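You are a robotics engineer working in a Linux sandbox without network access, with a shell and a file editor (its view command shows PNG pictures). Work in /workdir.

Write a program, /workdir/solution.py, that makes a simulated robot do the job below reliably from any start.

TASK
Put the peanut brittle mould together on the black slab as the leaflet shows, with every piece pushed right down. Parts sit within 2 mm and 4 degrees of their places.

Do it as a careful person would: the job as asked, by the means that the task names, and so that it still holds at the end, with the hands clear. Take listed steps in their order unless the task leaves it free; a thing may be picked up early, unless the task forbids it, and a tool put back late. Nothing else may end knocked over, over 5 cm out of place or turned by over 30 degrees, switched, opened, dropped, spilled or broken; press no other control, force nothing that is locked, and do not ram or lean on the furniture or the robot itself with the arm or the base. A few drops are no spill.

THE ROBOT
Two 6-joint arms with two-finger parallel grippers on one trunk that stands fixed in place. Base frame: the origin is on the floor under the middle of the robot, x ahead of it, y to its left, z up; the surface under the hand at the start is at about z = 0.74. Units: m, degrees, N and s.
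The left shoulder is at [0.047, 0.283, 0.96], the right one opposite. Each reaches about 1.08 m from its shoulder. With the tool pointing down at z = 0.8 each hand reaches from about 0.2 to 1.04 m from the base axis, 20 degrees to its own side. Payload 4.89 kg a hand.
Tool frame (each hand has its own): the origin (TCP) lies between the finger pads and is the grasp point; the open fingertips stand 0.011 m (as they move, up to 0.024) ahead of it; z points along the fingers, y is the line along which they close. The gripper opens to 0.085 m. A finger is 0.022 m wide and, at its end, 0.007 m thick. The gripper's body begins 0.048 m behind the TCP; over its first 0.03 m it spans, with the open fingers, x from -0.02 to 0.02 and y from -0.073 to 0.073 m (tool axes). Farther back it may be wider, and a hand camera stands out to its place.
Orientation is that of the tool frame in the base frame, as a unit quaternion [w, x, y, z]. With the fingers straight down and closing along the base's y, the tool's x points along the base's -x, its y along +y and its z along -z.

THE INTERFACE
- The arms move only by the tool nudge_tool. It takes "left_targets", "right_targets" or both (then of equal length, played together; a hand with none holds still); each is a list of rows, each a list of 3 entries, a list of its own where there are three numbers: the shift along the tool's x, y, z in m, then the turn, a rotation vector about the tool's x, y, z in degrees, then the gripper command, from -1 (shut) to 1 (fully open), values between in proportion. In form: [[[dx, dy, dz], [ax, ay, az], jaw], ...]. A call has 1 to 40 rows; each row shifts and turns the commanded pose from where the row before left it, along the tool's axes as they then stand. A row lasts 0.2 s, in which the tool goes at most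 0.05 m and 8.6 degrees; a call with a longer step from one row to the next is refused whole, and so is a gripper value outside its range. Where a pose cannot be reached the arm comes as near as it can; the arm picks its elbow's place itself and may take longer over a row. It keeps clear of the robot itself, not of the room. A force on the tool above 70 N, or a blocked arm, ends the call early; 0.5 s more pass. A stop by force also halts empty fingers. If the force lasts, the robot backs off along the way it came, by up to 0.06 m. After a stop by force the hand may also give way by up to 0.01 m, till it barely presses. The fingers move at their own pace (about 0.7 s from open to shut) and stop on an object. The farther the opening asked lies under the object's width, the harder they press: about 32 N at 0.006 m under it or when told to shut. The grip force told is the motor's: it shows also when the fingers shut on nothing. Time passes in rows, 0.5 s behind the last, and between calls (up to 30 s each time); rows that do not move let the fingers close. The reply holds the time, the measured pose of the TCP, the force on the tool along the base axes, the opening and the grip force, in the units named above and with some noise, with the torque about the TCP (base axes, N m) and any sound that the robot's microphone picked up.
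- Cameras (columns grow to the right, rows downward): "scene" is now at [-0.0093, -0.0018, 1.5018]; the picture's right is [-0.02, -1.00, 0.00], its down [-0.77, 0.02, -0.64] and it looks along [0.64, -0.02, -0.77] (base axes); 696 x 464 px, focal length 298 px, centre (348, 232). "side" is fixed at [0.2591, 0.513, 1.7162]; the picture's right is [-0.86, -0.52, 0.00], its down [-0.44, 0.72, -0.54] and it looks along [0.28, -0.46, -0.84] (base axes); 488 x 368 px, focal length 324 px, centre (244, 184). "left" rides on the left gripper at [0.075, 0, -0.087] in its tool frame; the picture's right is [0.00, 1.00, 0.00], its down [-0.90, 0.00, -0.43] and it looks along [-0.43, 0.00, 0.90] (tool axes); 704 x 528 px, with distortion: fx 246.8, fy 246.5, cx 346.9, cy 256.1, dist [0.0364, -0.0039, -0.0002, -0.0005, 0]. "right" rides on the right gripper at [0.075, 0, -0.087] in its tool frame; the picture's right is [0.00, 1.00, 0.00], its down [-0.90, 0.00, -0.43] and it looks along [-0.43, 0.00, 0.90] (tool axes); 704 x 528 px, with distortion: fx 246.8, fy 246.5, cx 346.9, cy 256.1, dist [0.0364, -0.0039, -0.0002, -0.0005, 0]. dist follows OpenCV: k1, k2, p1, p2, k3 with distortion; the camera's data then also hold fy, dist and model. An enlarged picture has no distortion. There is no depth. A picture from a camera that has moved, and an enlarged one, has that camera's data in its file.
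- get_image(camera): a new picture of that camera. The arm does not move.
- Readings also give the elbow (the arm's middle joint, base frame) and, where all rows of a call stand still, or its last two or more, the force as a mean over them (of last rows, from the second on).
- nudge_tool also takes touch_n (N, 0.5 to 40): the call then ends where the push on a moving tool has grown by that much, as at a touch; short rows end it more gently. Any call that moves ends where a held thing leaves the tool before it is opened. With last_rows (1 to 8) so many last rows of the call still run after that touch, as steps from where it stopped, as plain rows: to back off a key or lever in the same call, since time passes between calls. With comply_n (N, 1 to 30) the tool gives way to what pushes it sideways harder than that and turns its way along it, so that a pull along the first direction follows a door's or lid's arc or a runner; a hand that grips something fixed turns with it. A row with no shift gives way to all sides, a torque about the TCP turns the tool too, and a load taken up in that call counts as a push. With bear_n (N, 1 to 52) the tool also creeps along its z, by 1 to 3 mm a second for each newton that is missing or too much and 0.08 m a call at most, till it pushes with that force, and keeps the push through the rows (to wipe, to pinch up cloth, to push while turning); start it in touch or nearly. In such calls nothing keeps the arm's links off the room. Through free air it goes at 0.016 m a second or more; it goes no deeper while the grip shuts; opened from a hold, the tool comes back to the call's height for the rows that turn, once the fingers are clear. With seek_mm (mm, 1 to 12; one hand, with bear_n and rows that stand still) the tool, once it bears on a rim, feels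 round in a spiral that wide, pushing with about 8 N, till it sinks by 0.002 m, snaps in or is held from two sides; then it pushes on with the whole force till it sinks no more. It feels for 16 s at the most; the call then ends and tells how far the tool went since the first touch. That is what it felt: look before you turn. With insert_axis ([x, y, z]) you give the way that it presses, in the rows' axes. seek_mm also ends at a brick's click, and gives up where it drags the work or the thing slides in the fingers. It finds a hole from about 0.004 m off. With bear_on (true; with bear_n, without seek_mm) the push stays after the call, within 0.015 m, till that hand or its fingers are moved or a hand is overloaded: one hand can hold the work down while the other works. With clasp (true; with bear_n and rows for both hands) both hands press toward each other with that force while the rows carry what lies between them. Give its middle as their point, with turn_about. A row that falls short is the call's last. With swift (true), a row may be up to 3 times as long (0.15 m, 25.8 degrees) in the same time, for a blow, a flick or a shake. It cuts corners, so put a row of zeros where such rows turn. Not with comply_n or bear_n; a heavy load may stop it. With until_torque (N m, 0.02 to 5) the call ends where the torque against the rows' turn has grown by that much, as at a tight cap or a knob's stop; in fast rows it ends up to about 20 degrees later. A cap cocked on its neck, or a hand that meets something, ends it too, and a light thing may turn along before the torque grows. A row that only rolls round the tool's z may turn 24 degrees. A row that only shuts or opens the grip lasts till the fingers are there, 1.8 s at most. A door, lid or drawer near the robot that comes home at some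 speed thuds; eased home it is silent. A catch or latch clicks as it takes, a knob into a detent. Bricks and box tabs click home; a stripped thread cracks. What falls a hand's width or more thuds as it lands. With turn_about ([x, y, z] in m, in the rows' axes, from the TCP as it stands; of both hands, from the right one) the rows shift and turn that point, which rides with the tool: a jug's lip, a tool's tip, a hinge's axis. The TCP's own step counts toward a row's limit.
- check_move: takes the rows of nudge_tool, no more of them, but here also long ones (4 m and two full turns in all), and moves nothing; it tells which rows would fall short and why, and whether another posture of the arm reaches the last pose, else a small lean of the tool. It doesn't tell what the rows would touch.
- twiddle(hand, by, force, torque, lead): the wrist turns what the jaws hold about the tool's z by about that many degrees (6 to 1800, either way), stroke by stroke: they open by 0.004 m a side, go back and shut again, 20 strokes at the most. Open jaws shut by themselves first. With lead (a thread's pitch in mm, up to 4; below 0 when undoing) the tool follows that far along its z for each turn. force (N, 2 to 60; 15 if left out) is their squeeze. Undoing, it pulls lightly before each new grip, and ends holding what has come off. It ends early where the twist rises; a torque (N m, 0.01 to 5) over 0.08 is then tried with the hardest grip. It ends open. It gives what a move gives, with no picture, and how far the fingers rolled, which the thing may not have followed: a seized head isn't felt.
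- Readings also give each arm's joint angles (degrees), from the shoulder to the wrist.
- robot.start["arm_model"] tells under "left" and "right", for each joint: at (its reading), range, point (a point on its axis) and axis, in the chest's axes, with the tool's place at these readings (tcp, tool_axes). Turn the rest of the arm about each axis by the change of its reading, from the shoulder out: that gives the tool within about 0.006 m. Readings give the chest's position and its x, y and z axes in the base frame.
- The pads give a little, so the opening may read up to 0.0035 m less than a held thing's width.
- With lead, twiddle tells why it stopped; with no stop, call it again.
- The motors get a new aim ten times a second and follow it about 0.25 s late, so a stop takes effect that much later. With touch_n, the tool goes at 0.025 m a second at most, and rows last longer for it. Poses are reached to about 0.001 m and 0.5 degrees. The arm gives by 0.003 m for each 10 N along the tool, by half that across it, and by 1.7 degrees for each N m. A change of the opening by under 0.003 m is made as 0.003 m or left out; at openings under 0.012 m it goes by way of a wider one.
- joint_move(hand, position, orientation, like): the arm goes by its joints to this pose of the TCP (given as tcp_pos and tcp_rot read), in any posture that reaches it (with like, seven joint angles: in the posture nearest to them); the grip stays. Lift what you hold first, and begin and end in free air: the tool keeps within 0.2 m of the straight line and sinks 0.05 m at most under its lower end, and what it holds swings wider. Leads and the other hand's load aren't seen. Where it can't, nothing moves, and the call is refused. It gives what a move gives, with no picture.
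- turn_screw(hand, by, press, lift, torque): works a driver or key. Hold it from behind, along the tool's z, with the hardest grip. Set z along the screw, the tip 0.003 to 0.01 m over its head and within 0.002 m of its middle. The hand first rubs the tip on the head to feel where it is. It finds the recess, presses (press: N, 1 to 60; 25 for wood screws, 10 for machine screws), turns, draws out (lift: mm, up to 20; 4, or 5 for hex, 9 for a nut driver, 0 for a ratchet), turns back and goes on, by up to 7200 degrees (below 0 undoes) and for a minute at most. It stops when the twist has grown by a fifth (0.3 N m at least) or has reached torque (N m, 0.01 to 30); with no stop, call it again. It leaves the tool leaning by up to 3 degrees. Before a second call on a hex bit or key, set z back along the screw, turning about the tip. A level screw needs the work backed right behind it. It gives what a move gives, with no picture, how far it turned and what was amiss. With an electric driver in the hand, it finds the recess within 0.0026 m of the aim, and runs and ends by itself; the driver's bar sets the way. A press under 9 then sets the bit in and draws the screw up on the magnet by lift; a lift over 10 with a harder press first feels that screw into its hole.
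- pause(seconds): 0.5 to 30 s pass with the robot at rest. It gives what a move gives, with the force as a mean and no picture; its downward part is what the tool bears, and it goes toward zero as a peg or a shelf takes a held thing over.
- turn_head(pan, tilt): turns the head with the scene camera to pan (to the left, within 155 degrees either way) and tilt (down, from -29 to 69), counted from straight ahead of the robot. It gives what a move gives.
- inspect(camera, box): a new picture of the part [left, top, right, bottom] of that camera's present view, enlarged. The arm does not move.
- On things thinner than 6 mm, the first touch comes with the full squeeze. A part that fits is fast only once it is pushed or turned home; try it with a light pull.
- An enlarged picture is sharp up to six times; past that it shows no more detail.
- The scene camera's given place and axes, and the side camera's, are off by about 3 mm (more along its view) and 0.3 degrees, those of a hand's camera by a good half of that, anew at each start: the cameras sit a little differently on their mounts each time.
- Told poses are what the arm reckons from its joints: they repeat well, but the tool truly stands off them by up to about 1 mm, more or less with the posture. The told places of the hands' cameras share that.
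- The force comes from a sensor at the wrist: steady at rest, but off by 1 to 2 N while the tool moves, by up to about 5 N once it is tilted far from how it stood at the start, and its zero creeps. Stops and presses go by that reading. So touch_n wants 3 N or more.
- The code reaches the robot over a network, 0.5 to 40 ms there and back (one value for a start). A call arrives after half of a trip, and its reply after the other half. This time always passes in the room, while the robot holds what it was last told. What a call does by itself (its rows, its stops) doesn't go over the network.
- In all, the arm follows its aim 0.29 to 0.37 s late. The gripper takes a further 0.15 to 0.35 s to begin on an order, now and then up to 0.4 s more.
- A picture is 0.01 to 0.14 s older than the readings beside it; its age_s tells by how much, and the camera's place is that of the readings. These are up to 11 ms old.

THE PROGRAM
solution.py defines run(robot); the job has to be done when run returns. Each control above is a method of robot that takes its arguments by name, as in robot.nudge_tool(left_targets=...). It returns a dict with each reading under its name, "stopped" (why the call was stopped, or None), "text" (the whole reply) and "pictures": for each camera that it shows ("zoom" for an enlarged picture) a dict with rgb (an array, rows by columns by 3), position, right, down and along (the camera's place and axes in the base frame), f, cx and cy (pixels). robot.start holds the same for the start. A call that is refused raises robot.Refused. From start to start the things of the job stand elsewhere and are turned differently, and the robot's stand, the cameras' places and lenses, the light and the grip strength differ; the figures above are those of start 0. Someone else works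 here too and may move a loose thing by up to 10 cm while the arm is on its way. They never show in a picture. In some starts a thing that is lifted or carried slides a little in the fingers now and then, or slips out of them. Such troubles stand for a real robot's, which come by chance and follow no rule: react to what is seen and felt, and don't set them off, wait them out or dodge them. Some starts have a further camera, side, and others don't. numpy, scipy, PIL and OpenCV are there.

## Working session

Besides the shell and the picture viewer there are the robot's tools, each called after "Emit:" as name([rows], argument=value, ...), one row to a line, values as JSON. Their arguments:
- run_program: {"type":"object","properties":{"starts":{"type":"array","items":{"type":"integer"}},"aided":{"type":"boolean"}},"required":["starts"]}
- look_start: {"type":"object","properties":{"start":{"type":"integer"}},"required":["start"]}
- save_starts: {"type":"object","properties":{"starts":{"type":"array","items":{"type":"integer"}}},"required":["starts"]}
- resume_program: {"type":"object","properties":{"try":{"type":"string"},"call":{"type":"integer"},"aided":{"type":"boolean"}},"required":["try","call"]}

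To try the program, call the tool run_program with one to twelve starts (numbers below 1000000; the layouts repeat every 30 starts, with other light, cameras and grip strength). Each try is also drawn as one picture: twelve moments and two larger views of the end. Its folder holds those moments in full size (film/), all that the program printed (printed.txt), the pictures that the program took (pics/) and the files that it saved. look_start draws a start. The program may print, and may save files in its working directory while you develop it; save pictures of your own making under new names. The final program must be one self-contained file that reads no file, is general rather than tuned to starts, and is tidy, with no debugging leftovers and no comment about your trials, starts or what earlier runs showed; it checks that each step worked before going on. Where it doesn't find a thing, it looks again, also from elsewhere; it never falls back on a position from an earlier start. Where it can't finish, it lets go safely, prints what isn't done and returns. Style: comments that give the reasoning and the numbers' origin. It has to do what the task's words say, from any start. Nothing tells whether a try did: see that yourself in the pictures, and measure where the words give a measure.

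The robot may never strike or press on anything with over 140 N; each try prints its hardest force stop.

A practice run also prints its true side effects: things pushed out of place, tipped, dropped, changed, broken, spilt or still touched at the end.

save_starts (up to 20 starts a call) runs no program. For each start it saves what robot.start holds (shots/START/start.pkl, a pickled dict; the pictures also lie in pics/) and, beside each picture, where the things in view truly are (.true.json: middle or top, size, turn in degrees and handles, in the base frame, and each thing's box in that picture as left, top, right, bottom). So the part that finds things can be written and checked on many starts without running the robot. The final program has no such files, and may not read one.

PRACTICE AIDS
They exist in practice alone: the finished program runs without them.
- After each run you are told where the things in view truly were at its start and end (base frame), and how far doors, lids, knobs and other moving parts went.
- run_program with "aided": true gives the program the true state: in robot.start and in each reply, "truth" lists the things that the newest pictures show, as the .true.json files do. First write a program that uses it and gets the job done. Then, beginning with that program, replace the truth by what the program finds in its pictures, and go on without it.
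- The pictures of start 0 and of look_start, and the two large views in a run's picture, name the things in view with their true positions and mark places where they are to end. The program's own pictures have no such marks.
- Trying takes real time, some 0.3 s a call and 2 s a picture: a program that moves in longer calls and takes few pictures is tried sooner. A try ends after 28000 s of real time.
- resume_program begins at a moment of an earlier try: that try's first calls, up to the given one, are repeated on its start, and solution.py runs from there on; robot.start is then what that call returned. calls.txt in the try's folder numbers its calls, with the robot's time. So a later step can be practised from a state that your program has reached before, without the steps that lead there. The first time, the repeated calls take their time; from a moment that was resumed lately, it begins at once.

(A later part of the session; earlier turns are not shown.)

View /workdir/runs/002_start0/pics/001_zoom.png

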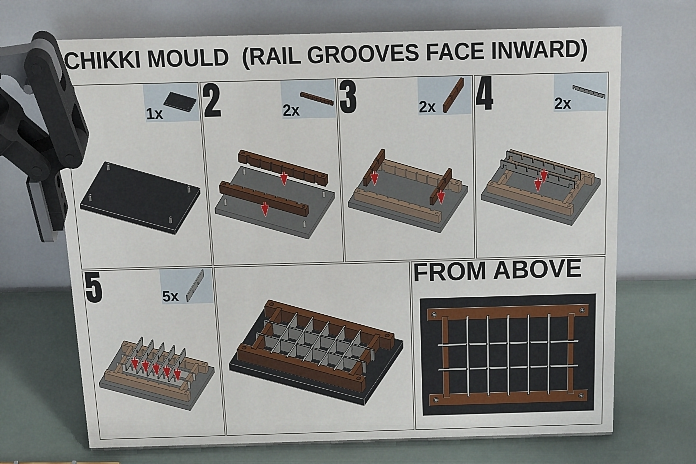

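View /workdir/runs/002_start0/pics/006_zoom.png

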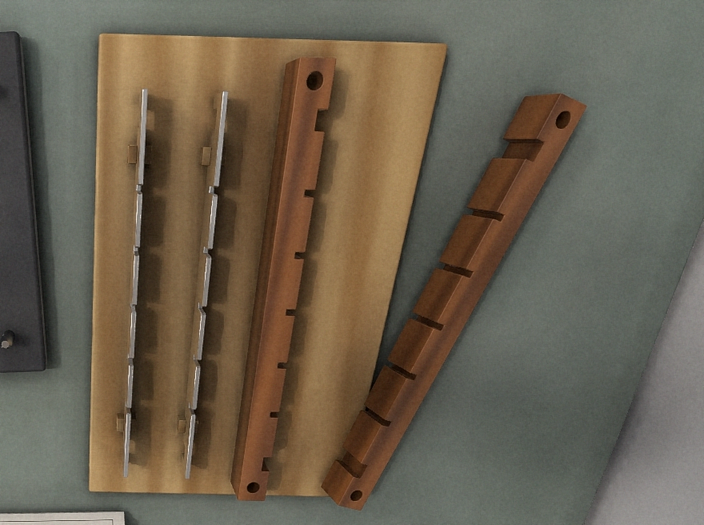

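View /workdir/runs/002_start0/pics/007_zoom.png

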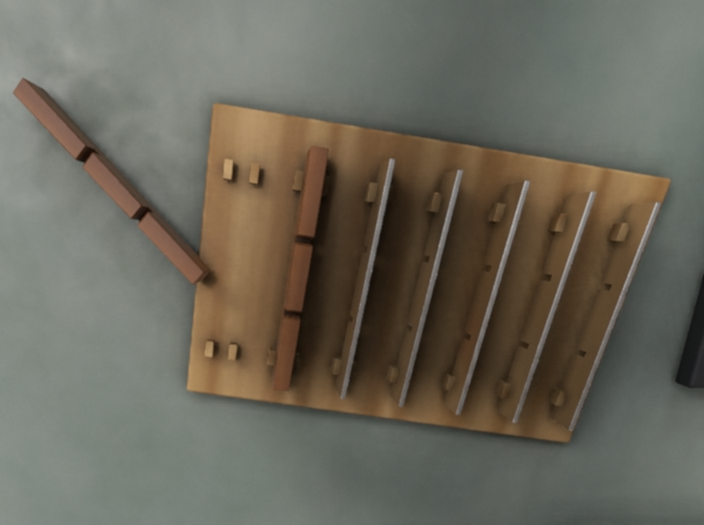

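View /workdir/runs/002_start0/pics/008_zoom.png

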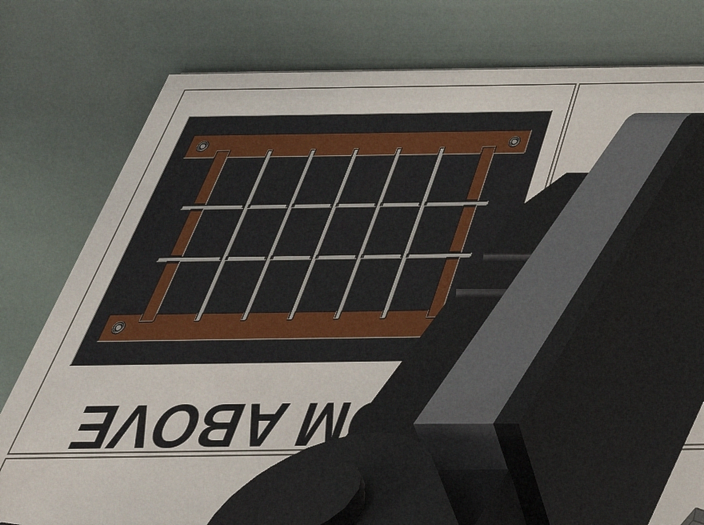

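View /workdir/runs/002_start0/film.png

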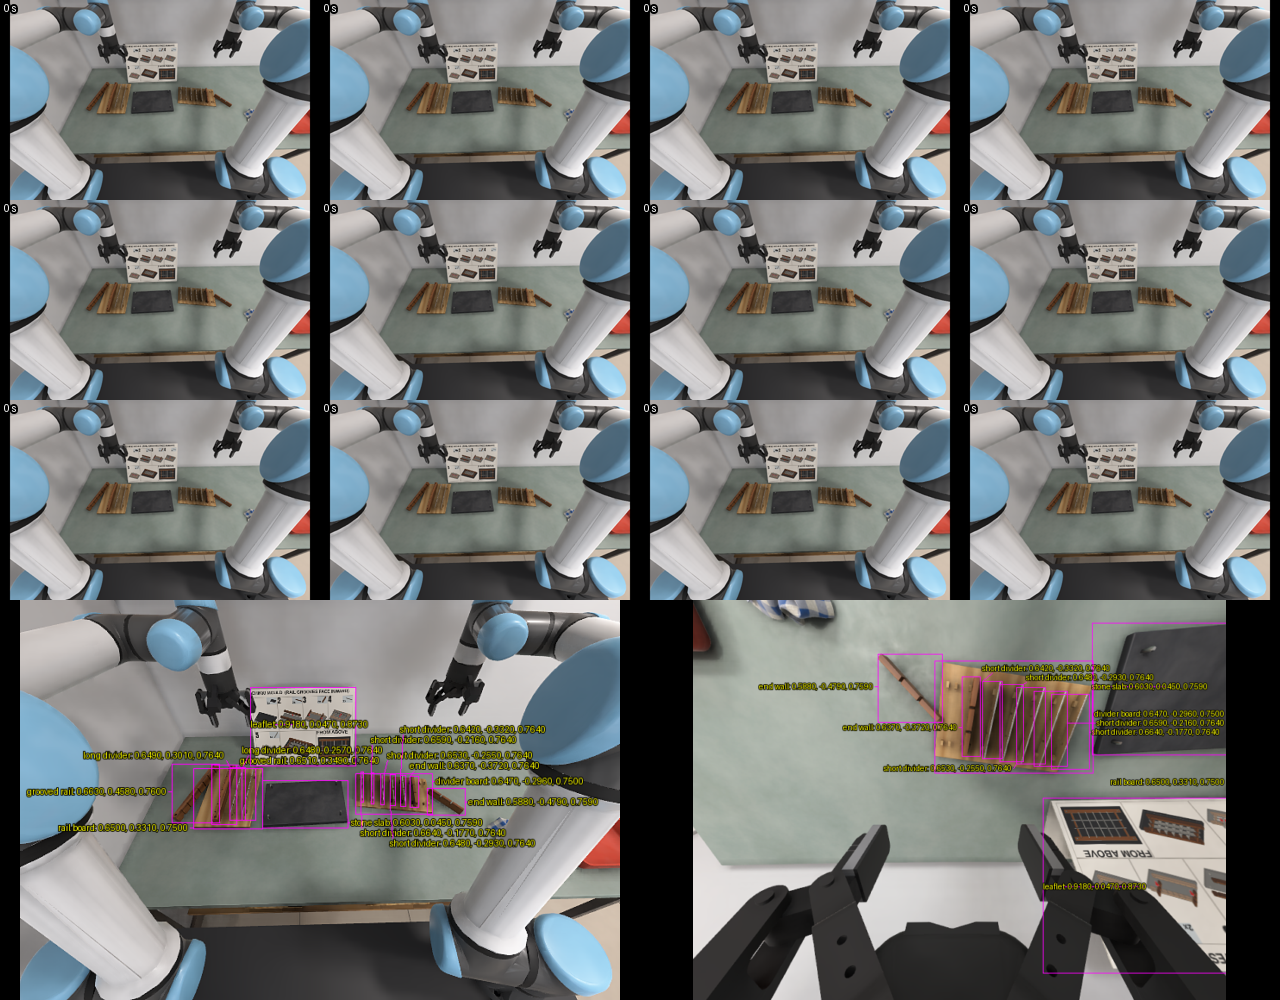

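```bash
cd /workdir; python3 - <<'E'
import json,pickle,glob
from PIL import Image
for s in range(20):
    T={}
    for cam in ['scene','left','right','side']:
        try: t=json.load(open(f'shots/{s}/pics/000_{cam}.true.json'))['things']
        except Exception as e: print('no',cam); continue
        for x in t: T[(x['name'],tuple(x['centre']))]=x
    st=pickle.load(open(f'shots/{s}/start.pkl','rb'))
    print('---',s, st['left_tcp_pos'],st['right_tcp_pos'],st['head pan, tilt'],list(st['pictures']), st['chest position'])
    for x in T.values():
        print('  ',x['name'],x['centre'],x['size'],x['yaw'],x['tilt'],x['foot_top_z'])
W=Image.new('RGB',(696*2,300*5))
for k in range(2):
  for s in range(10):
    im=Image.open(f'shots/{s+10*k}/pics/000_scene.png').crop((0,60,696,360))
    W.paste(im,((s%2)*696,(s//2)*300))
  W.save(f'pics/all{k}.png')
E
```

```text
--- 0 [0.6294, 0.2331, 1.0822] [0.6862, -0.4019, 1.0688] [-1.4, 50.2] ['scene', 'right', 'left', 'side'] [-0.0, 0.0, 0.96]
   stone slab [0.603, 0.045, 0.759] [0.3, 0.2, 0.038] -88.0 0 [0.74, 0.778]
   grooved rail [0.663, 0.458, 0.76] [0.276, 0.022, 0.028] -18.0 8 [0.74, 0.781]
   grooved rail [0.651, 0.349, 0.764] [0.276, 0.022, 0.028] 179.0 0 [0.75, 0.778]
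   long divider [0.649, 0.301, 0.764] [0.242, 0.003, 0.028] -1.0 0 [0.75, 0.778]
   long divider [0.648, 0.257, 0.764] [0.242, 0.003, 0.028] -1.0 0 [0.75, 0.778]
   end wall [0.637, -0.372, 0.764] [0.137, 0.01, 0.028] -8.0 0 [0.75, 0.778]
   end wall [0.588, -0.479, 0.759] [0.137, 0.01, 0.028] 44.0 5 [0.74, 0.779]
   short divider [0.664, -0.177, 0.764] [0.137, 0.003, 0.028] -8.0 0 [0.75, 0.778]
   short divider [0.659, -0.216, 0.764] [0.137, 0.003, 0.028] -8.0 0 [0.75, 0.778]
   short divider [0.653, -0.255, 0.764] [0.137, 0.003, 0.028] -8.0 0 [0.75, 0.778]
   short divider [0.648, -0.293, 0.764] [0.137, 0.003, 0.028] -8.0 0 [0.75, 0.778]
   short divider [0.642, -0.332, 0.764] [0.137, 0.003, 0.028] -8.0 0 [0.75, 0.778]
   divider board [0.647, -0.296, 0.75] [0.28, 0.17, 0.021] -98.0 0 [0.74, 0.761]
   rail board [0.65, 0.331, 0.75] [0.2, 0.3, 0.021] -91.0 0 [0.74, 0.761]
   leaflet [0.918, 0.047, 0.873] [0.42, 0.193, 0.265] -89.0 0 [0.74, 1.005]
--- 1 [0.5641, 0.2401, 0.9813] [0.5559, -0.2965, 1.0275] [-1.4, 53.1] ['scene', 'right', 'left', 'side'] [0.0001, -0.0, 0.96]
   stone slab [0.562, 0.095, 0.759] [0.3, 0.2, 0.038] -94.0 0 [0.74, 0.778]
   grooved rail [0.607, 0.446, 0.764] [0.276, 0.022, 0.028] -1.0 0 [0.75, 0.778]
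   grooved rail [0.606, 0.394, 0.764] [0.276, 0.022, 0.028] 179.0 0 [0.75, 0.778]
   long divider [0.605, 0.346, 0.764] [0.242, 0.003, 0.028] -1.0 0 [0.75, 0.778]
   long divider [0.604, 0.302, 0.764] [0.242, 0.003, 0.028] -1.0 0 [0.75, 0.778]
   end wall [0.572, -0.429, 0.745] [0.137, 0.01, 0.028] -134.0 90 [0.74, 0.75]
   end wall [0.64, -0.393, 0.762] [0.137, 0.01, 0.028] 84.0 7 [0.74, 0.784]
   short divider [0.597, -0.108, 0.764] [0.137, 0.003, 0.028] -5.0 0 [0.75, 0.778]
   short divider [0.594, -0.147, 0.764] [0.137, 0.003, 0.028] -5.0 0 [0.75, 0.778]
   short divider [0.591, -0.186, 0.764] [0.137, 0.003, 0.028] -5.0 0 [0.75, 0.778]
   short divider [0.587, -0.225, 0.764] [0.137, 0.003, 0.028] -5.0 0 [0.75, 0.778]
   short divider [0.584, -0.264, 0.764] [0.137, 0.003, 0.028] -5.0 0 [0.75, 0.778]
   rail board [0.605, 0.376, 0.75] [0.2, 0.3, 0.021] -91.0 0 [0.74, 0.761]
   divider board [0.587, -0.228, 0.75] [0.28, 0.17, 0.021] -95.0 0 [0.74, 0.761]
   leaflet [0.87, 0.08, 0.873] [0.42, 0.193, 0.265] -90.0 0 [0.74, 1.005]
--- 2 [0.5562, 0.3055, 1.0646] [0.6685, -0.2408, 1.0129] [3.3, 49.2] ['scene', 'right', 'left', 'side'] [-0.0001, 0.0, 0.96]
   stone slab [0.609, 0.121, 0.759] [0.3, 0.2, 0.038] -91.0 0 [0.74, 0.778]
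   grooved rail [0.626, 0.526, 0.762] [0.276, 0.022, 0.028] 165.0 9 [0.739, 0.785]
   grooved rail [0.632, 0.432, 0.764] [0.276, 0.022, 0.028] -175.0 0 [0.75, 0.778]
   long divider [0.636, 0.384, 0.764] [0.242, 0.003, 0.028] 5.0 0 [0.75, 0.778]
   long divider [0.639, 0.34, 0.764] [0.242, 0.003, 0.028] 5.0 0 [0.75, 0.778]
   end wall [0.729, -0.353, 0.745] [0.137, 0.01, 0.028] -129.0 90 [0.74, 0.75]
   end wall [0.572, -0.388, 0.754] [0.137, 0.01, 0.028] 136.0 0 [0.74, 0.768]
   short divider [0.628, -0.075, 0.764] [0.137, 0.003, 0.028] 2.0 0 [0.75, 0.778]
   short divider [0.629, -0.114, 0.764] [0.137, 0.003, 0.028] 2.0 0 [0.75, 0.778]
   short divider [0.631, -0.153, 0.764] [0.137, 0.003, 0.028] 2.0 0 [0.75, 0.778]
   short divider [0.633, -0.192, 0.764] [0.137, 0.003, 0.028] 2.0 0 [0.75, 0.778]
   short divider [0.634, -0.231, 0.764] [0.137, 0.003, 0.028] 2.0 0 [0.75, 0.778]
   divider board [0.633, -0.195, 0.75] [0.28, 0.17, 0.021] -88.0 0 [0.74, 0.761]
   rail board [0.633, 0.414, 0.75] [0.2, 0.3, 0.021] -85.0 0 [0.74, 0.761]
--- 3 [0.5521, 0.2841, 1.0228] [0.5582, -0.2078, 1.0766] [5.5, 46.1] ['scene', 'right', 'left', 'side'] [-0.0001, 0.0, 0.96]
   stone slab [0.744, 0.13, 0.759] [0.3, 0.2, 0.038] -85.0 0 [0.74, 0.778]
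   grooved rail [0.665, 0.538, 0.761] [0.276, 0.022, 0.028] -25.0 6 [0.74, 0.783]
   grooved rail [0.744, 0.432, 0.764] [0.276, 0.022, 0.028] -178.0 0 [0.75, 0.778]
   long divider [0.746, 0.384, 0.764] [0.242, 0.003, 0.028] 2.0 0 [0.75, 0.778]
   long divider [0.747, 0.34, 0.764] [0.242, 0.003, 0.028] 2.0 0 [0.75, 0.778]
   end wall [0.749, -0.354, 0.762] [0.137, 0.01, 0.028] -100.0 7 [0.74, 0.784]
   end wall [0.665, -0.387, 0.754] [0.137, 0.01, 0.028] 135.0 0 [0.74, 0.768]
   short divider [0.725, -0.075, 0.764] [0.137, 0.003, 0.028] 0.0 0 [0.75, 0.778]
   short divider [0.725, -0.114, 0.764] [0.137, 0.003, 0.028] 0.0 0 [0.75, 0.778]
   short divider [0.725, -0.153, 0.764] [0.137, 0.003, 0.028] 0.0 0 [0.75, 0.778]
   short divider [0.725, -0.192, 0.764] [0.137, 0.003, 0.028] 0.0 0 [0.75, 0.778]
   short divider [0.725, -0.231, 0.764] [0.137, 0.003, 0.028] 0.0 0 [0.75, 0.778]
   rail board [0.745, 0.414, 0.75] [0.2, 0.3, 0.021] -88.0 0 [0.74, 0.761]
   divider board [0.725, -0.195, 0.75] [0.28, 0.17, 0.021] -90.0 0 [0.74, 0.761]
--- 4 [0.5435, 0.1373, 0.9982] [0.5124, -0.4319, 1.0754] [-4.5, 51.0] ['scene', 'right', 'left', 'side'] [-0.0002, 0.0001, 0.9601]
   stone slab [0.596, -0.035, 0.759] [0.3, 0.2, 0.038] -91.0 0 [0.74, 0.778]
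   grooved rail [0.629, 0.438, 0.751] [0.276, 0.022, 0.028] 13.0 90 [0.74, 0.762]
   grooved rail [0.597, 0.306, 0.764] [0.276, 0.022, 0.028] -179.0 0 [0.75, 0.778]
   long divider [0.598, 0.258, 0.764] [0.242, 0.003, 0.028] 1.0 0 [0.75, 0.778]
   long divider [0.598, 0.214, 0.764] [0.242, 0.003, 0.028] 1.0 0 [0.75, 0.778]
   end wall [0.496, -0.425, 0.764] [0.137, 0.01, 0.028] 4.0 0 [0.75, 0.778]
   end wall [0.551, -0.551, 0.754] [0.137, 0.01, 0.028] -32.0 0 [0.74, 0.768]
   short divider [0.575, -0.226, 0.764] [0.137, 0.003, 0.028] 1.0 0 [0.75, 0.778]
   short divider [0.575, -0.264, 0.764] [0.137, 0.003, 0.028] 1.0 0 [0.75, 0.778]
   short divider [0.575, -0.303, 0.764] [0.137, 0.003, 0.028] 1.0 0 [0.75, 0.778]
   short divider [0.575, -0.342, 0.764] [0.137, 0.003, 0.028] 1.0 0 [0.75, 0.778]
   short divider [0.575, -0.381, 0.764] [0.137, 0.003, 0.028] 1.0 0 [0.75, 0.778]
   rail board [0.597, 0.288, 0.75] [0.2, 0.3, 0.021] -89.0 0 [0.74, 0.761]
   divider board [0.575, -0.345, 0.75] [0.28, 0.17, 0.021] -89.0 0 [0.74, 0.761]
   leaflet [0.871, -0.042, 0.873] [0.42, 0.193, 0.265] -90.0 0 [0.74, 1.005]
--- 5 [0.6125, 0.1455, 1.0064] [0.5119, -0.4089, 1.0698] [-3.2, 50.1] ['scene', 'right', 'left', 'side'] [0.0, -0.0001, 0.96]
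   stone slab [0.639, -0.012, 0.759] [0.3, 0.2, 0.038] -95.0 0 [0.74, 0.778]
   grooved rail [0.575, 0.373, 0.764] [0.276, 0.022, 0.028] 169.0 0 [0.75, 0.778]
   grooved rail [0.653, 0.299, 0.764] [0.276, 0.022, 0.028] 175.0 0 [0.75, 0.778]
   long divider [0.649, 0.251, 0.764] [0.242, 0.003, 0.028] -5.0 0 [0.75, 0.778]
   long divider [0.645, 0.207, 0.764] [0.242, 0.003, 0.028] -5.0 0 [0.75, 0.778]
   end wall [0.637, -0.417, 0.764] [0.137, 0.01, 0.028] 1.0 0 [0.75, 0.778]
   end wall [0.583, -0.509, 0.76] [0.137, 0.01, 0.028] 37.0 8 [0.74, 0.78]
   short divider [0.635, -0.22, 0.764] [0.137, 0.003, 0.028] 1.0 0 [0.75, 0.778]
   short divider [0.635, -0.259, 0.764] [0.137, 0.003, 0.028] 1.0 0 [0.75, 0.778]
   short divider [0.636, -0.298, 0.764] [0.137, 0.003, 0.028] 1.0 0 [0.75, 0.778]
   short divider [0.636, -0.337, 0.764] [0.137, 0.003, 0.028] 1.0 0 [0.75, 0.778]
   short divider [0.636, -0.376, 0.764] [0.137, 0.003, 0.028] 1.0 0 [0.75, 0.778]
   rail board [0.651, 0.281, 0.75] [0.2, 0.3, 0.021] -95.0 0 [0.74, 0.761]
   divider board [0.636, -0.34, 0.75] [0.28, 0.17, 0.021] -89.0 0 [0.74, 0.761]
   leaflet [0.92, -0.02, 0.873] [0.42, 0.193, 0.265] -90.0 0 [0.74, 1.005]
--- 6 [0.5303, 0.1805, 1.0329] [0.527, -0.191, 1.0857] [1.6, 52.4] ['scene', 'right', 'left', 'side'] [-0.0, 0.0, 0.96]
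   stone slab [0.603, 0.078, 0.759] [0.3, 0.2, 0.038] -86.0 0 [0.74, 0.778]
   grooved rail [0.566, 0.527, 0.754] [0.276, 0.022, 0.028] -180.0 0 [0.74, 0.768]
   grooved rail [0.586, 0.403, 0.764] [0.276, 0.022, 0.028] -176.0 0 [0.75, 0.778]
   long divider [0.59, 0.355, 0.764] [0.242, 0.003, 0.028] 4.0 0 [0.75, 0.778]
   long divider [0.593, 0.312, 0.764] [0.242, 0.003, 0.028] 4.0 0 [0.75, 0.778]
   end wall [0.573, -0.444, 0.754] [0.137, 0.01, 0.028] 43.0 0 [0.74, 0.768]
   end wall [0.49, -0.346, 0.764] [0.137, 0.01, 0.028] -168.0 0 [0.75, 0.778]
   short divider [0.573, -0.125, 0.764] [0.137, 0.003, 0.028] 0.0 0 [0.75, 0.778]
   short divider [0.573, -0.164, 0.764] [0.137, 0.003, 0.028] 0.0 0 [0.75, 0.778]
   short divider [0.574, -0.203, 0.764] [0.137, 0.003, 0.028] 0.0 0 [0.75, 0.778]
   short divider [0.574, -0.242, 0.764] [0.137, 0.003, 0.028] 0.0 0 [0.75, 0.778]
   short divider [0.574, -0.281, 0.764] [0.137, 0.003, 0.028] 0.0 0 [0.75, 0.778]
   divider board [0.574, -0.245, 0.75] [0.28, 0.17, 0.021] -90.0 0 [0.74, 0.761]
   rail board [0.588, 0.385, 0.75] [0.2, 0.3, 0.021] -86.0 0 [0.74, 0.761]
   leaflet [0.86, 0.097, 0.873] [0.42, 0.193, 0.265] -91.0 0 [0.74, 1.005]
--- 7 [0.6228, 0.3054, 1.0219] [0.6062, -0.2651, 1.0691] [1.2, 47.9] ['scene', 'right', 'left', 'side'] [-0.0001, 0.0001, 0.9599]
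   stone slab [0.639, 0.133, 0.759] [0.3, 0.2, 0.038] -87.0 0 [0.74, 0.778]
   grooved rail [0.665, 0.49, 0.764] [0.276, 0.022, 0.028] 0.0 0 [0.75, 0.778]
   grooved rail [0.665, 0.438, 0.764] [0.276, 0.022, 0.028] 180.0 0 [0.75, 0.778]
   long divider [0.665, 0.39, 0.764] [0.242, 0.003, 0.028] 0.0 0 [0.75, 0.778]
   long divider [0.665, 0.346, 0.764] [0.242, 0.003, 0.028] 0.0 0 [0.75, 0.778]
   end wall [0.531, -0.297, 0.754] [0.137, 0.01, 0.028] 89.0 0 [0.74, 0.768]
   end wall [0.629, -0.362, 0.76] [0.137, 0.01, 0.028] 70.0 5 [0.74, 0.78]
   short divider [0.628, -0.061, 0.764] [0.137, 0.003, 0.028] 1.0 0 [0.75, 0.778]
   short divider [0.629, -0.1, 0.764] [0.137, 0.003, 0.028] 1.0 0 [0.75, 0.778]
   short divider [0.63, -0.139, 0.764] [0.137, 0.003, 0.028] 1.0 0 [0.75, 0.778]
   short divider [0.631, -0.178, 0.764] [0.137, 0.003, 0.028] 1.0 0 [0.75, 0.778]
   short divider [0.632, -0.217, 0.764] [0.137, 0.003, 0.028] 1.0 0 [0.75, 0.778]
   rail board [0.665, 0.42, 0.75] [0.2, 0.3, 0.021] -90.0 0 [0.74, 0.761]
   divider board [0.631, -0.181, 0.75] [0.28, 0.17, 0.021] -89.0 0 [0.74, 0.761]
   leaflet [0.92, 0.13, 0.873] [0.42, 0.193, 0.265] -90.0 0 [0.74, 1.005]
--- 8 [0.6876, 0.3711, 0.9903] [0.6051, -0.3214, 1.0224] [2.0, 49.1] ['scene', 'right', 'left', 'side'] [0.0001, -0.0001, 0.9599]
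   stone slab [0.597, 0.091, 0.759] [0.3, 0.2, 0.038] -90.0 0 [0.74, 0.778]
   grooved rail [0.709, 0.464, 0.764] [0.276, 0.022, 0.028] -173.0 0 [0.75, 0.778]
   grooved rail [0.652, 0.402, 0.764] [0.276, 0.022, 0.028] 180.0 0 [0.75, 0.778]
   long divider [0.651, 0.354, 0.764] [0.242, 0.003, 0.028] 0.0 0 [0.75, 0.778]
   long divider [0.651, 0.31, 0.764] [0.242, 0.003, 0.028] 0.0 0 [0.75, 0.778]
   end wall [0.616, -0.44, 0.754] [0.137, 0.01, 0.028] -158.0 0 [0.74, 0.768]
   end wall [0.653, -0.355, 0.764] [0.137, 0.01, 0.028] 0.0 0 [0.75, 0.778]
   short divider [0.652, -0.116, 0.764] [0.137, 0.003, 0.028] 0.0 0 [0.75, 0.778]
   short divider [0.652, -0.155, 0.764] [0.137, 0.003, 0.028] 0.0 0 [0.75, 0.778]
   short divider [0.653, -0.194, 0.764] [0.137, 0.003, 0.028] 0.0 0 [0.75, 0.778]
   short divider [0.653, -0.233, 0.764] [0.137, 0.003, 0.028] 0.0 0 [0.75, 0.778]
   short divider [0.653, -0.272, 0.764] [0.137, 0.003, 0.028] 0.0 0 [0.75, 0.778]
   rail board [0.651, 0.384, 0.75] [0.2, 0.3, 0.021] -90.0 0 [0.74, 0.761]
   divider board [0.653, -0.236, 0.75] [0.28, 0.17, 0.021] -90.0 0 [0.74, 0.761]
   leaflet [0.92, 0.097, 0.873] [0.42, 0.193, 0.265] -91.0 0 [0.74, 1.005]
--- 9 [0.5362, 0.1641, 1.0813] [0.5369, -0.2911, 1.0583] [4.9, 49.6] ['scene', 'right', 'left', 'side'] [-0.0, -0.0, 0.96]
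   stone slab [0.602, 0.082, 0.759] [0.3, 0.2, 0.038] -96.0 0 [0.74, 0.778]
   grooved rail [0.638, 0.532, 0.754] [0.276, 0.022, 0.028] -5.0 0 [0.74, 0.768]
   grooved rail [0.595, 0.403, 0.764] [0.276, 0.022, 0.028] 176.0 0 [0.75, 0.778]
   long divider [0.592, 0.355, 0.764] [0.242, 0.003, 0.028] -4.0 0 [0.75, 0.778]
   long divider [0.589, 0.311, 0.764] [0.242, 0.003, 0.028] -4.0 0 [0.75, 0.778]
   end wall [0.58, -0.46, 0.754] [0.137, 0.01, 0.028] -167.0 0 [0.74, 0.768]
   end wall [0.6, -0.363, 0.764] [0.137, 0.01, 0.028] 7.0 0 [0.75, 0.778]
   short divider [0.572, -0.126, 0.764] [0.137, 0.003, 0.028] 7.0 0 [0.75, 0.778]
   short divider [0.576, -0.165, 0.764] [0.137, 0.003, 0.028] 7.0 0 [0.75, 0.778]
   short divider [0.581, -0.203, 0.764] [0.137, 0.003, 0.028] 7.0 0 [0.75, 0.778]
   short divider [0.585, -0.242, 0.764] [0.137, 0.003, 0.028] 7.0 0 [0.75, 0.778]
   short divider [0.59, -0.281, 0.764] [0.137, 0.003, 0.028] 7.0 0 [0.75, 0.778]
   divider board [0.586, -0.245, 0.75] [0.28, 0.17, 0.021] -83.0 0 [0.74, 0.761]
   rail board [0.594, 0.385, 0.75] [0.2, 0.3, 0.021] -94.0 0 [0.74, 0.761]
   leaflet [0.87, 0.069, 0.873] [0.42, 0.193, 0.265] -91.0 0 [0.74, 1.005]
--- 10 [0.5846, 0.2985, 1.0131] [0.5778, -0.2135, 1.0845] [3.0, 49.1] ['scene', 'right', 'left', 'side'] [-0.0001, -0.0001, 0.9599]
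   stone slab [0.597, 0.093, 0.759] [0.3, 0.2, 0.038] -87.0 0 [0.74, 0.778]
   grooved rail [0.659, 0.51, 0.762] [0.276, 0.022, 0.028] -15.0 8 [0.739, 0.784]
   grooved rail [0.596, 0.404, 0.764] [0.276, 0.022, 0.028] -174.0 0 [0.75, 0.778]
   long divider [0.602, 0.357, 0.764] [0.242, 0.003, 0.028] 6.0 0 [0.75, 0.778]
   long divider [0.607, 0.313, 0.764] [0.242, 0.003, 0.028] 6.0 0 [0.75, 0.778]
   end wall [0.63, -0.447, 0.754] [0.137, 0.01, 0.028] 159.0 0 [0.74, 0.768]
   end wall [0.573, -0.346, 0.764] [0.137, 0.01, 0.028] 0.0 0 [0.75, 0.778]
   short divider [0.573, -0.107, 0.764] [0.137, 0.003, 0.028] 0.0 0 [0.75, 0.778]
   short divider [0.573, -0.146, 0.764] [0.137, 0.003, 0.028] 0.0 0 [0.75, 0.778]
   short divider [0.573, -0.185, 0.764] [0.137, 0.003, 0.028] 0.0 0 [0.75, 0.778]
   short divider [0.573, -0.224, 0.764] [0.137, 0.003, 0.028] 0.0 0 [0.75, 0.778]
   short divider [0.573, -0.263, 0.764] [0.137, 0.003, 0.028] 0.0 0 [0.75, 0.778]
   rail board [0.598, 0.386, 0.75] [0.2, 0.3, 0.021] -84.0 0 [0.74, 0.761]
   divider board [0.573, -0.227, 0.75] [0.28, 0.17, 0.021] -90.0 0 [0.74, 0.761]
   leaflet [0.87, 0.08, 0.873] [0.42, 0.193, 0.265] -90.0 0 [0.74, 1.005]
--- 11 [0.522, 0.204, 1.0698] [0.6908, -0.2696, 1.0236] [3.7, 51.1] ['scene', 'right', 'left', 'side'] [-0.0, 0.0001, 0.9599]
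   stone slab [0.653, 0.099, 0.759] [0.3, 0.2, 0.038] -90.0 0 [0.74, 0.778]
   grooved rail [0.653, 0.504, 0.76] [0.276, 0.022, 0.028] -161.0 8 [0.74, 0.781]
   grooved rail [0.647, 0.396, 0.764] [0.276, 0.022, 0.028] -177.0 0 [0.75, 0.778]
   long divider [0.649, 0.348, 0.764] [0.242, 0.003, 0.028] 3.0 0 [0.75, 0.778]
   long divider [0.651, 0.304, 0.764] [0.242, 0.003, 0.028] 3.0 0 [0.75, 0.778]
   end wall [0.747, -0.246, 0.754] [0.137, 0.01, 0.028] 97.0 0 [0.74, 0.768]
   end wall [0.54, -0.417, 0.745] [0.137, 0.01, 0.028] 16.0 90 [0.74, 0.75]
   short divider [0.625, -0.125, 0.764] [0.137, 0.003, 0.028] 0.0 0 [0.75, 0.778]
   short divider [0.625, -0.164, 0.764] [0.137, 0.003, 0.028] 0.0 0 [0.75, 0.778]
   short divider [0.625, -0.203, 0.764] [0.137, 0.003, 0.028] 0.0 0 [0.75, 0.778]
   short divider [0.625, -0.242, 0.764] [0.137, 0.003, 0.028] 0.0 0 [0.75, 0.778]
   short divider [0.625, -0.281, 0.764] [0.137, 0.003, 0.028] 0.0 0 [0.75, 0.778]
   divider board [0.625, -0.245, 0.75] [0.28, 0.17, 0.021] -90.0 0 [0.74, 0.761]
   rail board [0.648, 0.378, 0.75] [0.2, 0.3, 0.021] -87.0 0 [0.74, 0.761]
   leaflet [0.922, 0.047, 0.873] [0.42, 0.193, 0.265] -90.0 0 [0.74, 1.005]
--- 12 [0.5692, 0.3375, 0.9904] [0.7181, -0.2802, 0.9995] [7.4, 49.7] ['scene', 'right', 'left', 'side'] [0.0, -0.0, 0.96]
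   stone slab [0.639, 0.132, 0.759] [0.3, 0.2, 0.038] -85.0 0 [0.74, 0.778]
   grooved rail [0.651, 0.584, 0.76] [0.276, 0.022, 0.028] 45.0 3 [0.74, 0.781]
   grooved rail [0.649, 0.438, 0.764] [0.276, 0.022, 0.028] 175.0 0 [0.75, 0.778]
   long divider [0.645, 0.39, 0.764] [0.242, 0.003, 0.028] -5.0 0 [0.75, 0.778]
   long divider [0.642, 0.346, 0.764] [0.242, 0.003, 0.028] -5.0 0 [0.75, 0.778]
   end wall [0.529, -0.266, 0.754] [0.137, 0.01, 0.028] 90.0 0 [0.74, 0.768]
   end wall [0.62, -0.382, 0.76] [0.137, 0.01, 0.028] -77.0 5 [0.74, 0.78]
   short divider [0.625, -0.075, 0.764] [0.137, 0.003, 0.028] 0.0 0 [0.75, 0.778]
   short divider [0.625, -0.114, 0.764] [0.137, 0.003, 0.028] 0.0 0 [0.75, 0.778]
   short divider [0.625, -0.153, 0.764] [0.137, 0.003, 0.028] 0.0 0 [0.75, 0.778]
   short divider [0.625, -0.192, 0.764] [0.137, 0.003, 0.028] 0.0 0 [0.75, 0.778]
   short divider [0.625, -0.231, 0.764] [0.137, 0.003, 0.028] 0.0 0 [0.75, 0.778]
   rail board [0.648, 0.42, 0.75] [0.2, 0.3, 0.021] -95.0 0 [0.74, 0.761]
   divider board [0.625, -0.195, 0.75] [0.28, 0.17, 0.021] -90.0 0 [0.74, 0.761]
   leaflet [0.92, 0.13, 0.873] [0.42, 0.193, 0.265] -90.0 0 [0.74, 1.005]
--- 13 [0.6281, 0.1203, 1.0253] [0.5715, -0.3806, 1.0054] [-1.7, 50.8] ['scene', 'right', 'left', 'side'] [-0.0001, 0.0, 0.96]
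   stone slab [0.579, 0.024, 0.759] [0.3, 0.2, 0.038] -95.0 0 [0.74, 0.778]
   grooved rail [0.637, 0.485, 0.754] [0.276, 0.022, 0.028] -172.0 0 [0.74, 0.768]
   grooved rail [0.588, 0.338, 0.764] [0.276, 0.022, 0.028] 178.0 0 [0.75, 0.778]
   long divider [0.586, 0.29, 0.764] [0.242, 0.003, 0.028] -2.0 0 [0.75, 0.778]
   long divider [0.584, 0.246, 0.764] [0.242, 0.003, 0.028] -2.0 0 [0.75, 0.778]
   end wall [0.515, -0.48, 0.754] [0.137, 0.01, 0.028] -151.0 0 [0.74, 0.768]
   end wall [0.679, -0.449, 0.754] [0.137, 0.01, 0.028] -128.0 0 [0.74, 0.768]
   short divider [0.594, -0.172, 0.764] [0.137, 0.003, 0.028] 0.0 0 [0.75, 0.778]
   short divider [0.594, -0.211, 0.764] [0.137, 0.003, 0.028] 0.0 0 [0.75, 0.778]
   short divider [0.594, -0.25, 0.764] [0.137, 0.003, 0.028] 0.0 0 [0.75, 0.778]
   short divider [0.594, -0.289, 0.764] [0.137, 0.003, 0.028] 0.0 0 [0.75, 0.778]
   short divider [0.594, -0.328, 0.764] [0.137, 0.003, 0.028] 0.0 0 [0.75, 0.778]
   divider board [0.594, -0.292, 0.75] [0.28, 0.17, 0.021] -90.0 0 [0.74, 0.761]
   leaflet [0.858, 0.062, 0.873] [0.42, 0.193, 0.265] -90.0 0 [0.74, 1.005]
   rail board [0.587, 0.32, 0.75] [0.2, 0.3, 0.021] -92.0 0 [0.74, 0.761]Traceback (most recent call last):
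  File "<stdin>", line 12, in <module>
KeyError: 'size'
```

View /workdir/pics/all0.png

```text
The path /workdir/pics/all0.png does not exist. Please provide a valid path.
```

View /workdir/pics/all1.png

```text
The path /workdir/pics/all1.png does not exist. Please provide a valid path.
```

```bash
cd /workdir; python3 - <<'E'
import json,pickle,glob
from PIL import Image
for s in range(20):
    T={}
    for cam in ['scene','left','right','side']:
        try: t=json.load(open(f'shots/{s}/pics/000_{cam}.true.json'))['things']
        except Exception as e: continue
        for x in t:
            if 'size' in x: T[(x['name'],tuple(x['centre']))]=x
            else: T[x['name']]=x
    if s<13: continue
    print('---',s)
    for x in T.values():
        if 'size' not in x: print(x); continue
        if s>13 and x['name'] in('stone slab','grooved rail','end wall','leaflet'): print('  ',x['name'],x['centre'],x['yaw'],x['tilt'])
W=Image.new('RGB',(696*2,300*5))
for k in range(2):
  for s in range(10):
    im=Image.open(f'shots/{s+10*k}/pics/000_scene.png').crop((0,60,696,360))
    W.paste(im,((s%2)*696,(s//2)*300))
  W.save(f'pics/all{k}.png')
E
```

```text
--- 13
{'name': 'napkin', 'centre': [0.356, -0.679, 0.755], 'corners': [[0.258, -0.777, 0.745], [0.368, -0.81, 0.741], [0.435, -0.601, 0.741], [0.245, -0.589, 0.741]], 'top_z': 0.798, 'own_corners': [[0.382, -0.654, 0.74], [0.426, -0.714, 0.759], [0.368, -0.81, 0.741], [0.245, -0.589, 0.741]], 'lies_open': 0.38, 'box': [0, 309, 120, 368]}
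--- 14
   stone slab [0.645, 0.082, 0.759] -98.0 0
   grooved rail [0.712, 0.518, 0.751] -179.0 90
   grooved rail [0.69, 0.405, 0.764] -173.0 0
   end wall [0.777, -0.331, 0.754] -83.0 0
   end wall [0.633, -0.42, 0.745] 17.0 90
{'name': 'napkin', 'centre': [0.457, -0.629, 0.755], 'corners': [[0.358, -0.727, 0.745], [0.469, -0.76, 0.741], [0.535, -0.55, 0.741], [0.345, -0.539, 0.741]], 'top_z': 0.798, 'own_corners': [[0.482, -0.604, 0.74], [0.526, -0.664, 0.759], [0.469, -0.76, 0.741], [0.345, -0.539, 0.741]], 'lies_open': 0.38, 'box': [114, 307, 198, 368]}
--- 15
   stone slab [0.573, -0.019, 0.759] -92.0 0
   grooved rail [0.658, 0.385, 0.762] 11.0 8
   grooved rail [0.602, 0.297, 0.764] 170.0 0
   end wall [0.577, -0.41, 0.764] 0.0 0
   end wall [0.561, -0.512, 0.76] 65.0 6
   leaflet [0.87, -0.02, 0.873] -90.0 0
--- 16
   stone slab [0.65, 0.134, 0.759] -88.0 0
   grooved rail [0.698, 0.555, 0.754] -3.0 0
   grooved rail [0.665, 0.438, 0.764] -180.0 0
   end wall [0.621, -0.33, 0.764] 1.0 0
   end wall [0.581, -0.39, 0.754] 170.0 0
--- 17
   stone slab [0.551, 0.137, 0.759] -93.0 0
   grooved rail [0.547, 0.58, 0.761] -143.0 4
   grooved rail [0.595, 0.448, 0.764] 177.0 0
   end wall [0.585, -0.385, 0.754] 176.0 0
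   end wall [0.462, -0.315, 0.745] -98.0 90
   leaflet [0.869, 0.091, 0.873] -89.0 0
--- 18
   stone slab [0.625, 0.125, 0.759] -83.0 0
   grooved rail [0.597, 0.579, 0.761] 151.0 4
   grooved rail [0.644, 0.46, 0.764] -169.0 0
   end wall [0.625, -0.272, 0.764] 0.0 0
   end wall [0.609, -0.389, 0.76] -85.0 5
   leaflet [0.92, 0.13, 0.873] -90.0 0
--- 19
   stone slab [0.647, 0.041, 0.759] -97.0 0
   grooved rail [0.694, 0.455, 0.761] -24.0 7
   grooved rail [0.682, 0.348, 0.764] -180.0 0
   end wall [0.671, -0.367, 0.764] 0.0 0
   end wall [0.721, -0.451, 0.754] -174.0 0
{'name': 'napkin', 'centre': [0.456, -0.679, 0.755], 'corners': [[0.358, -0.777, 0.745], [0.468, -0.81, 0.741], [0.535, -0.601, 0.741], [0.345, -0.589, 0.741]], 'top_z': 0.798, 'own_corners': [[0.482, -0.654, 0.74], [0.526, -0.714, 0.759], [0.468, -0.81, 0.741], [0.345, -0.589, 0.741]], 'lies_open': 0.38, 'box': [118, 330, 203, 368]}
```

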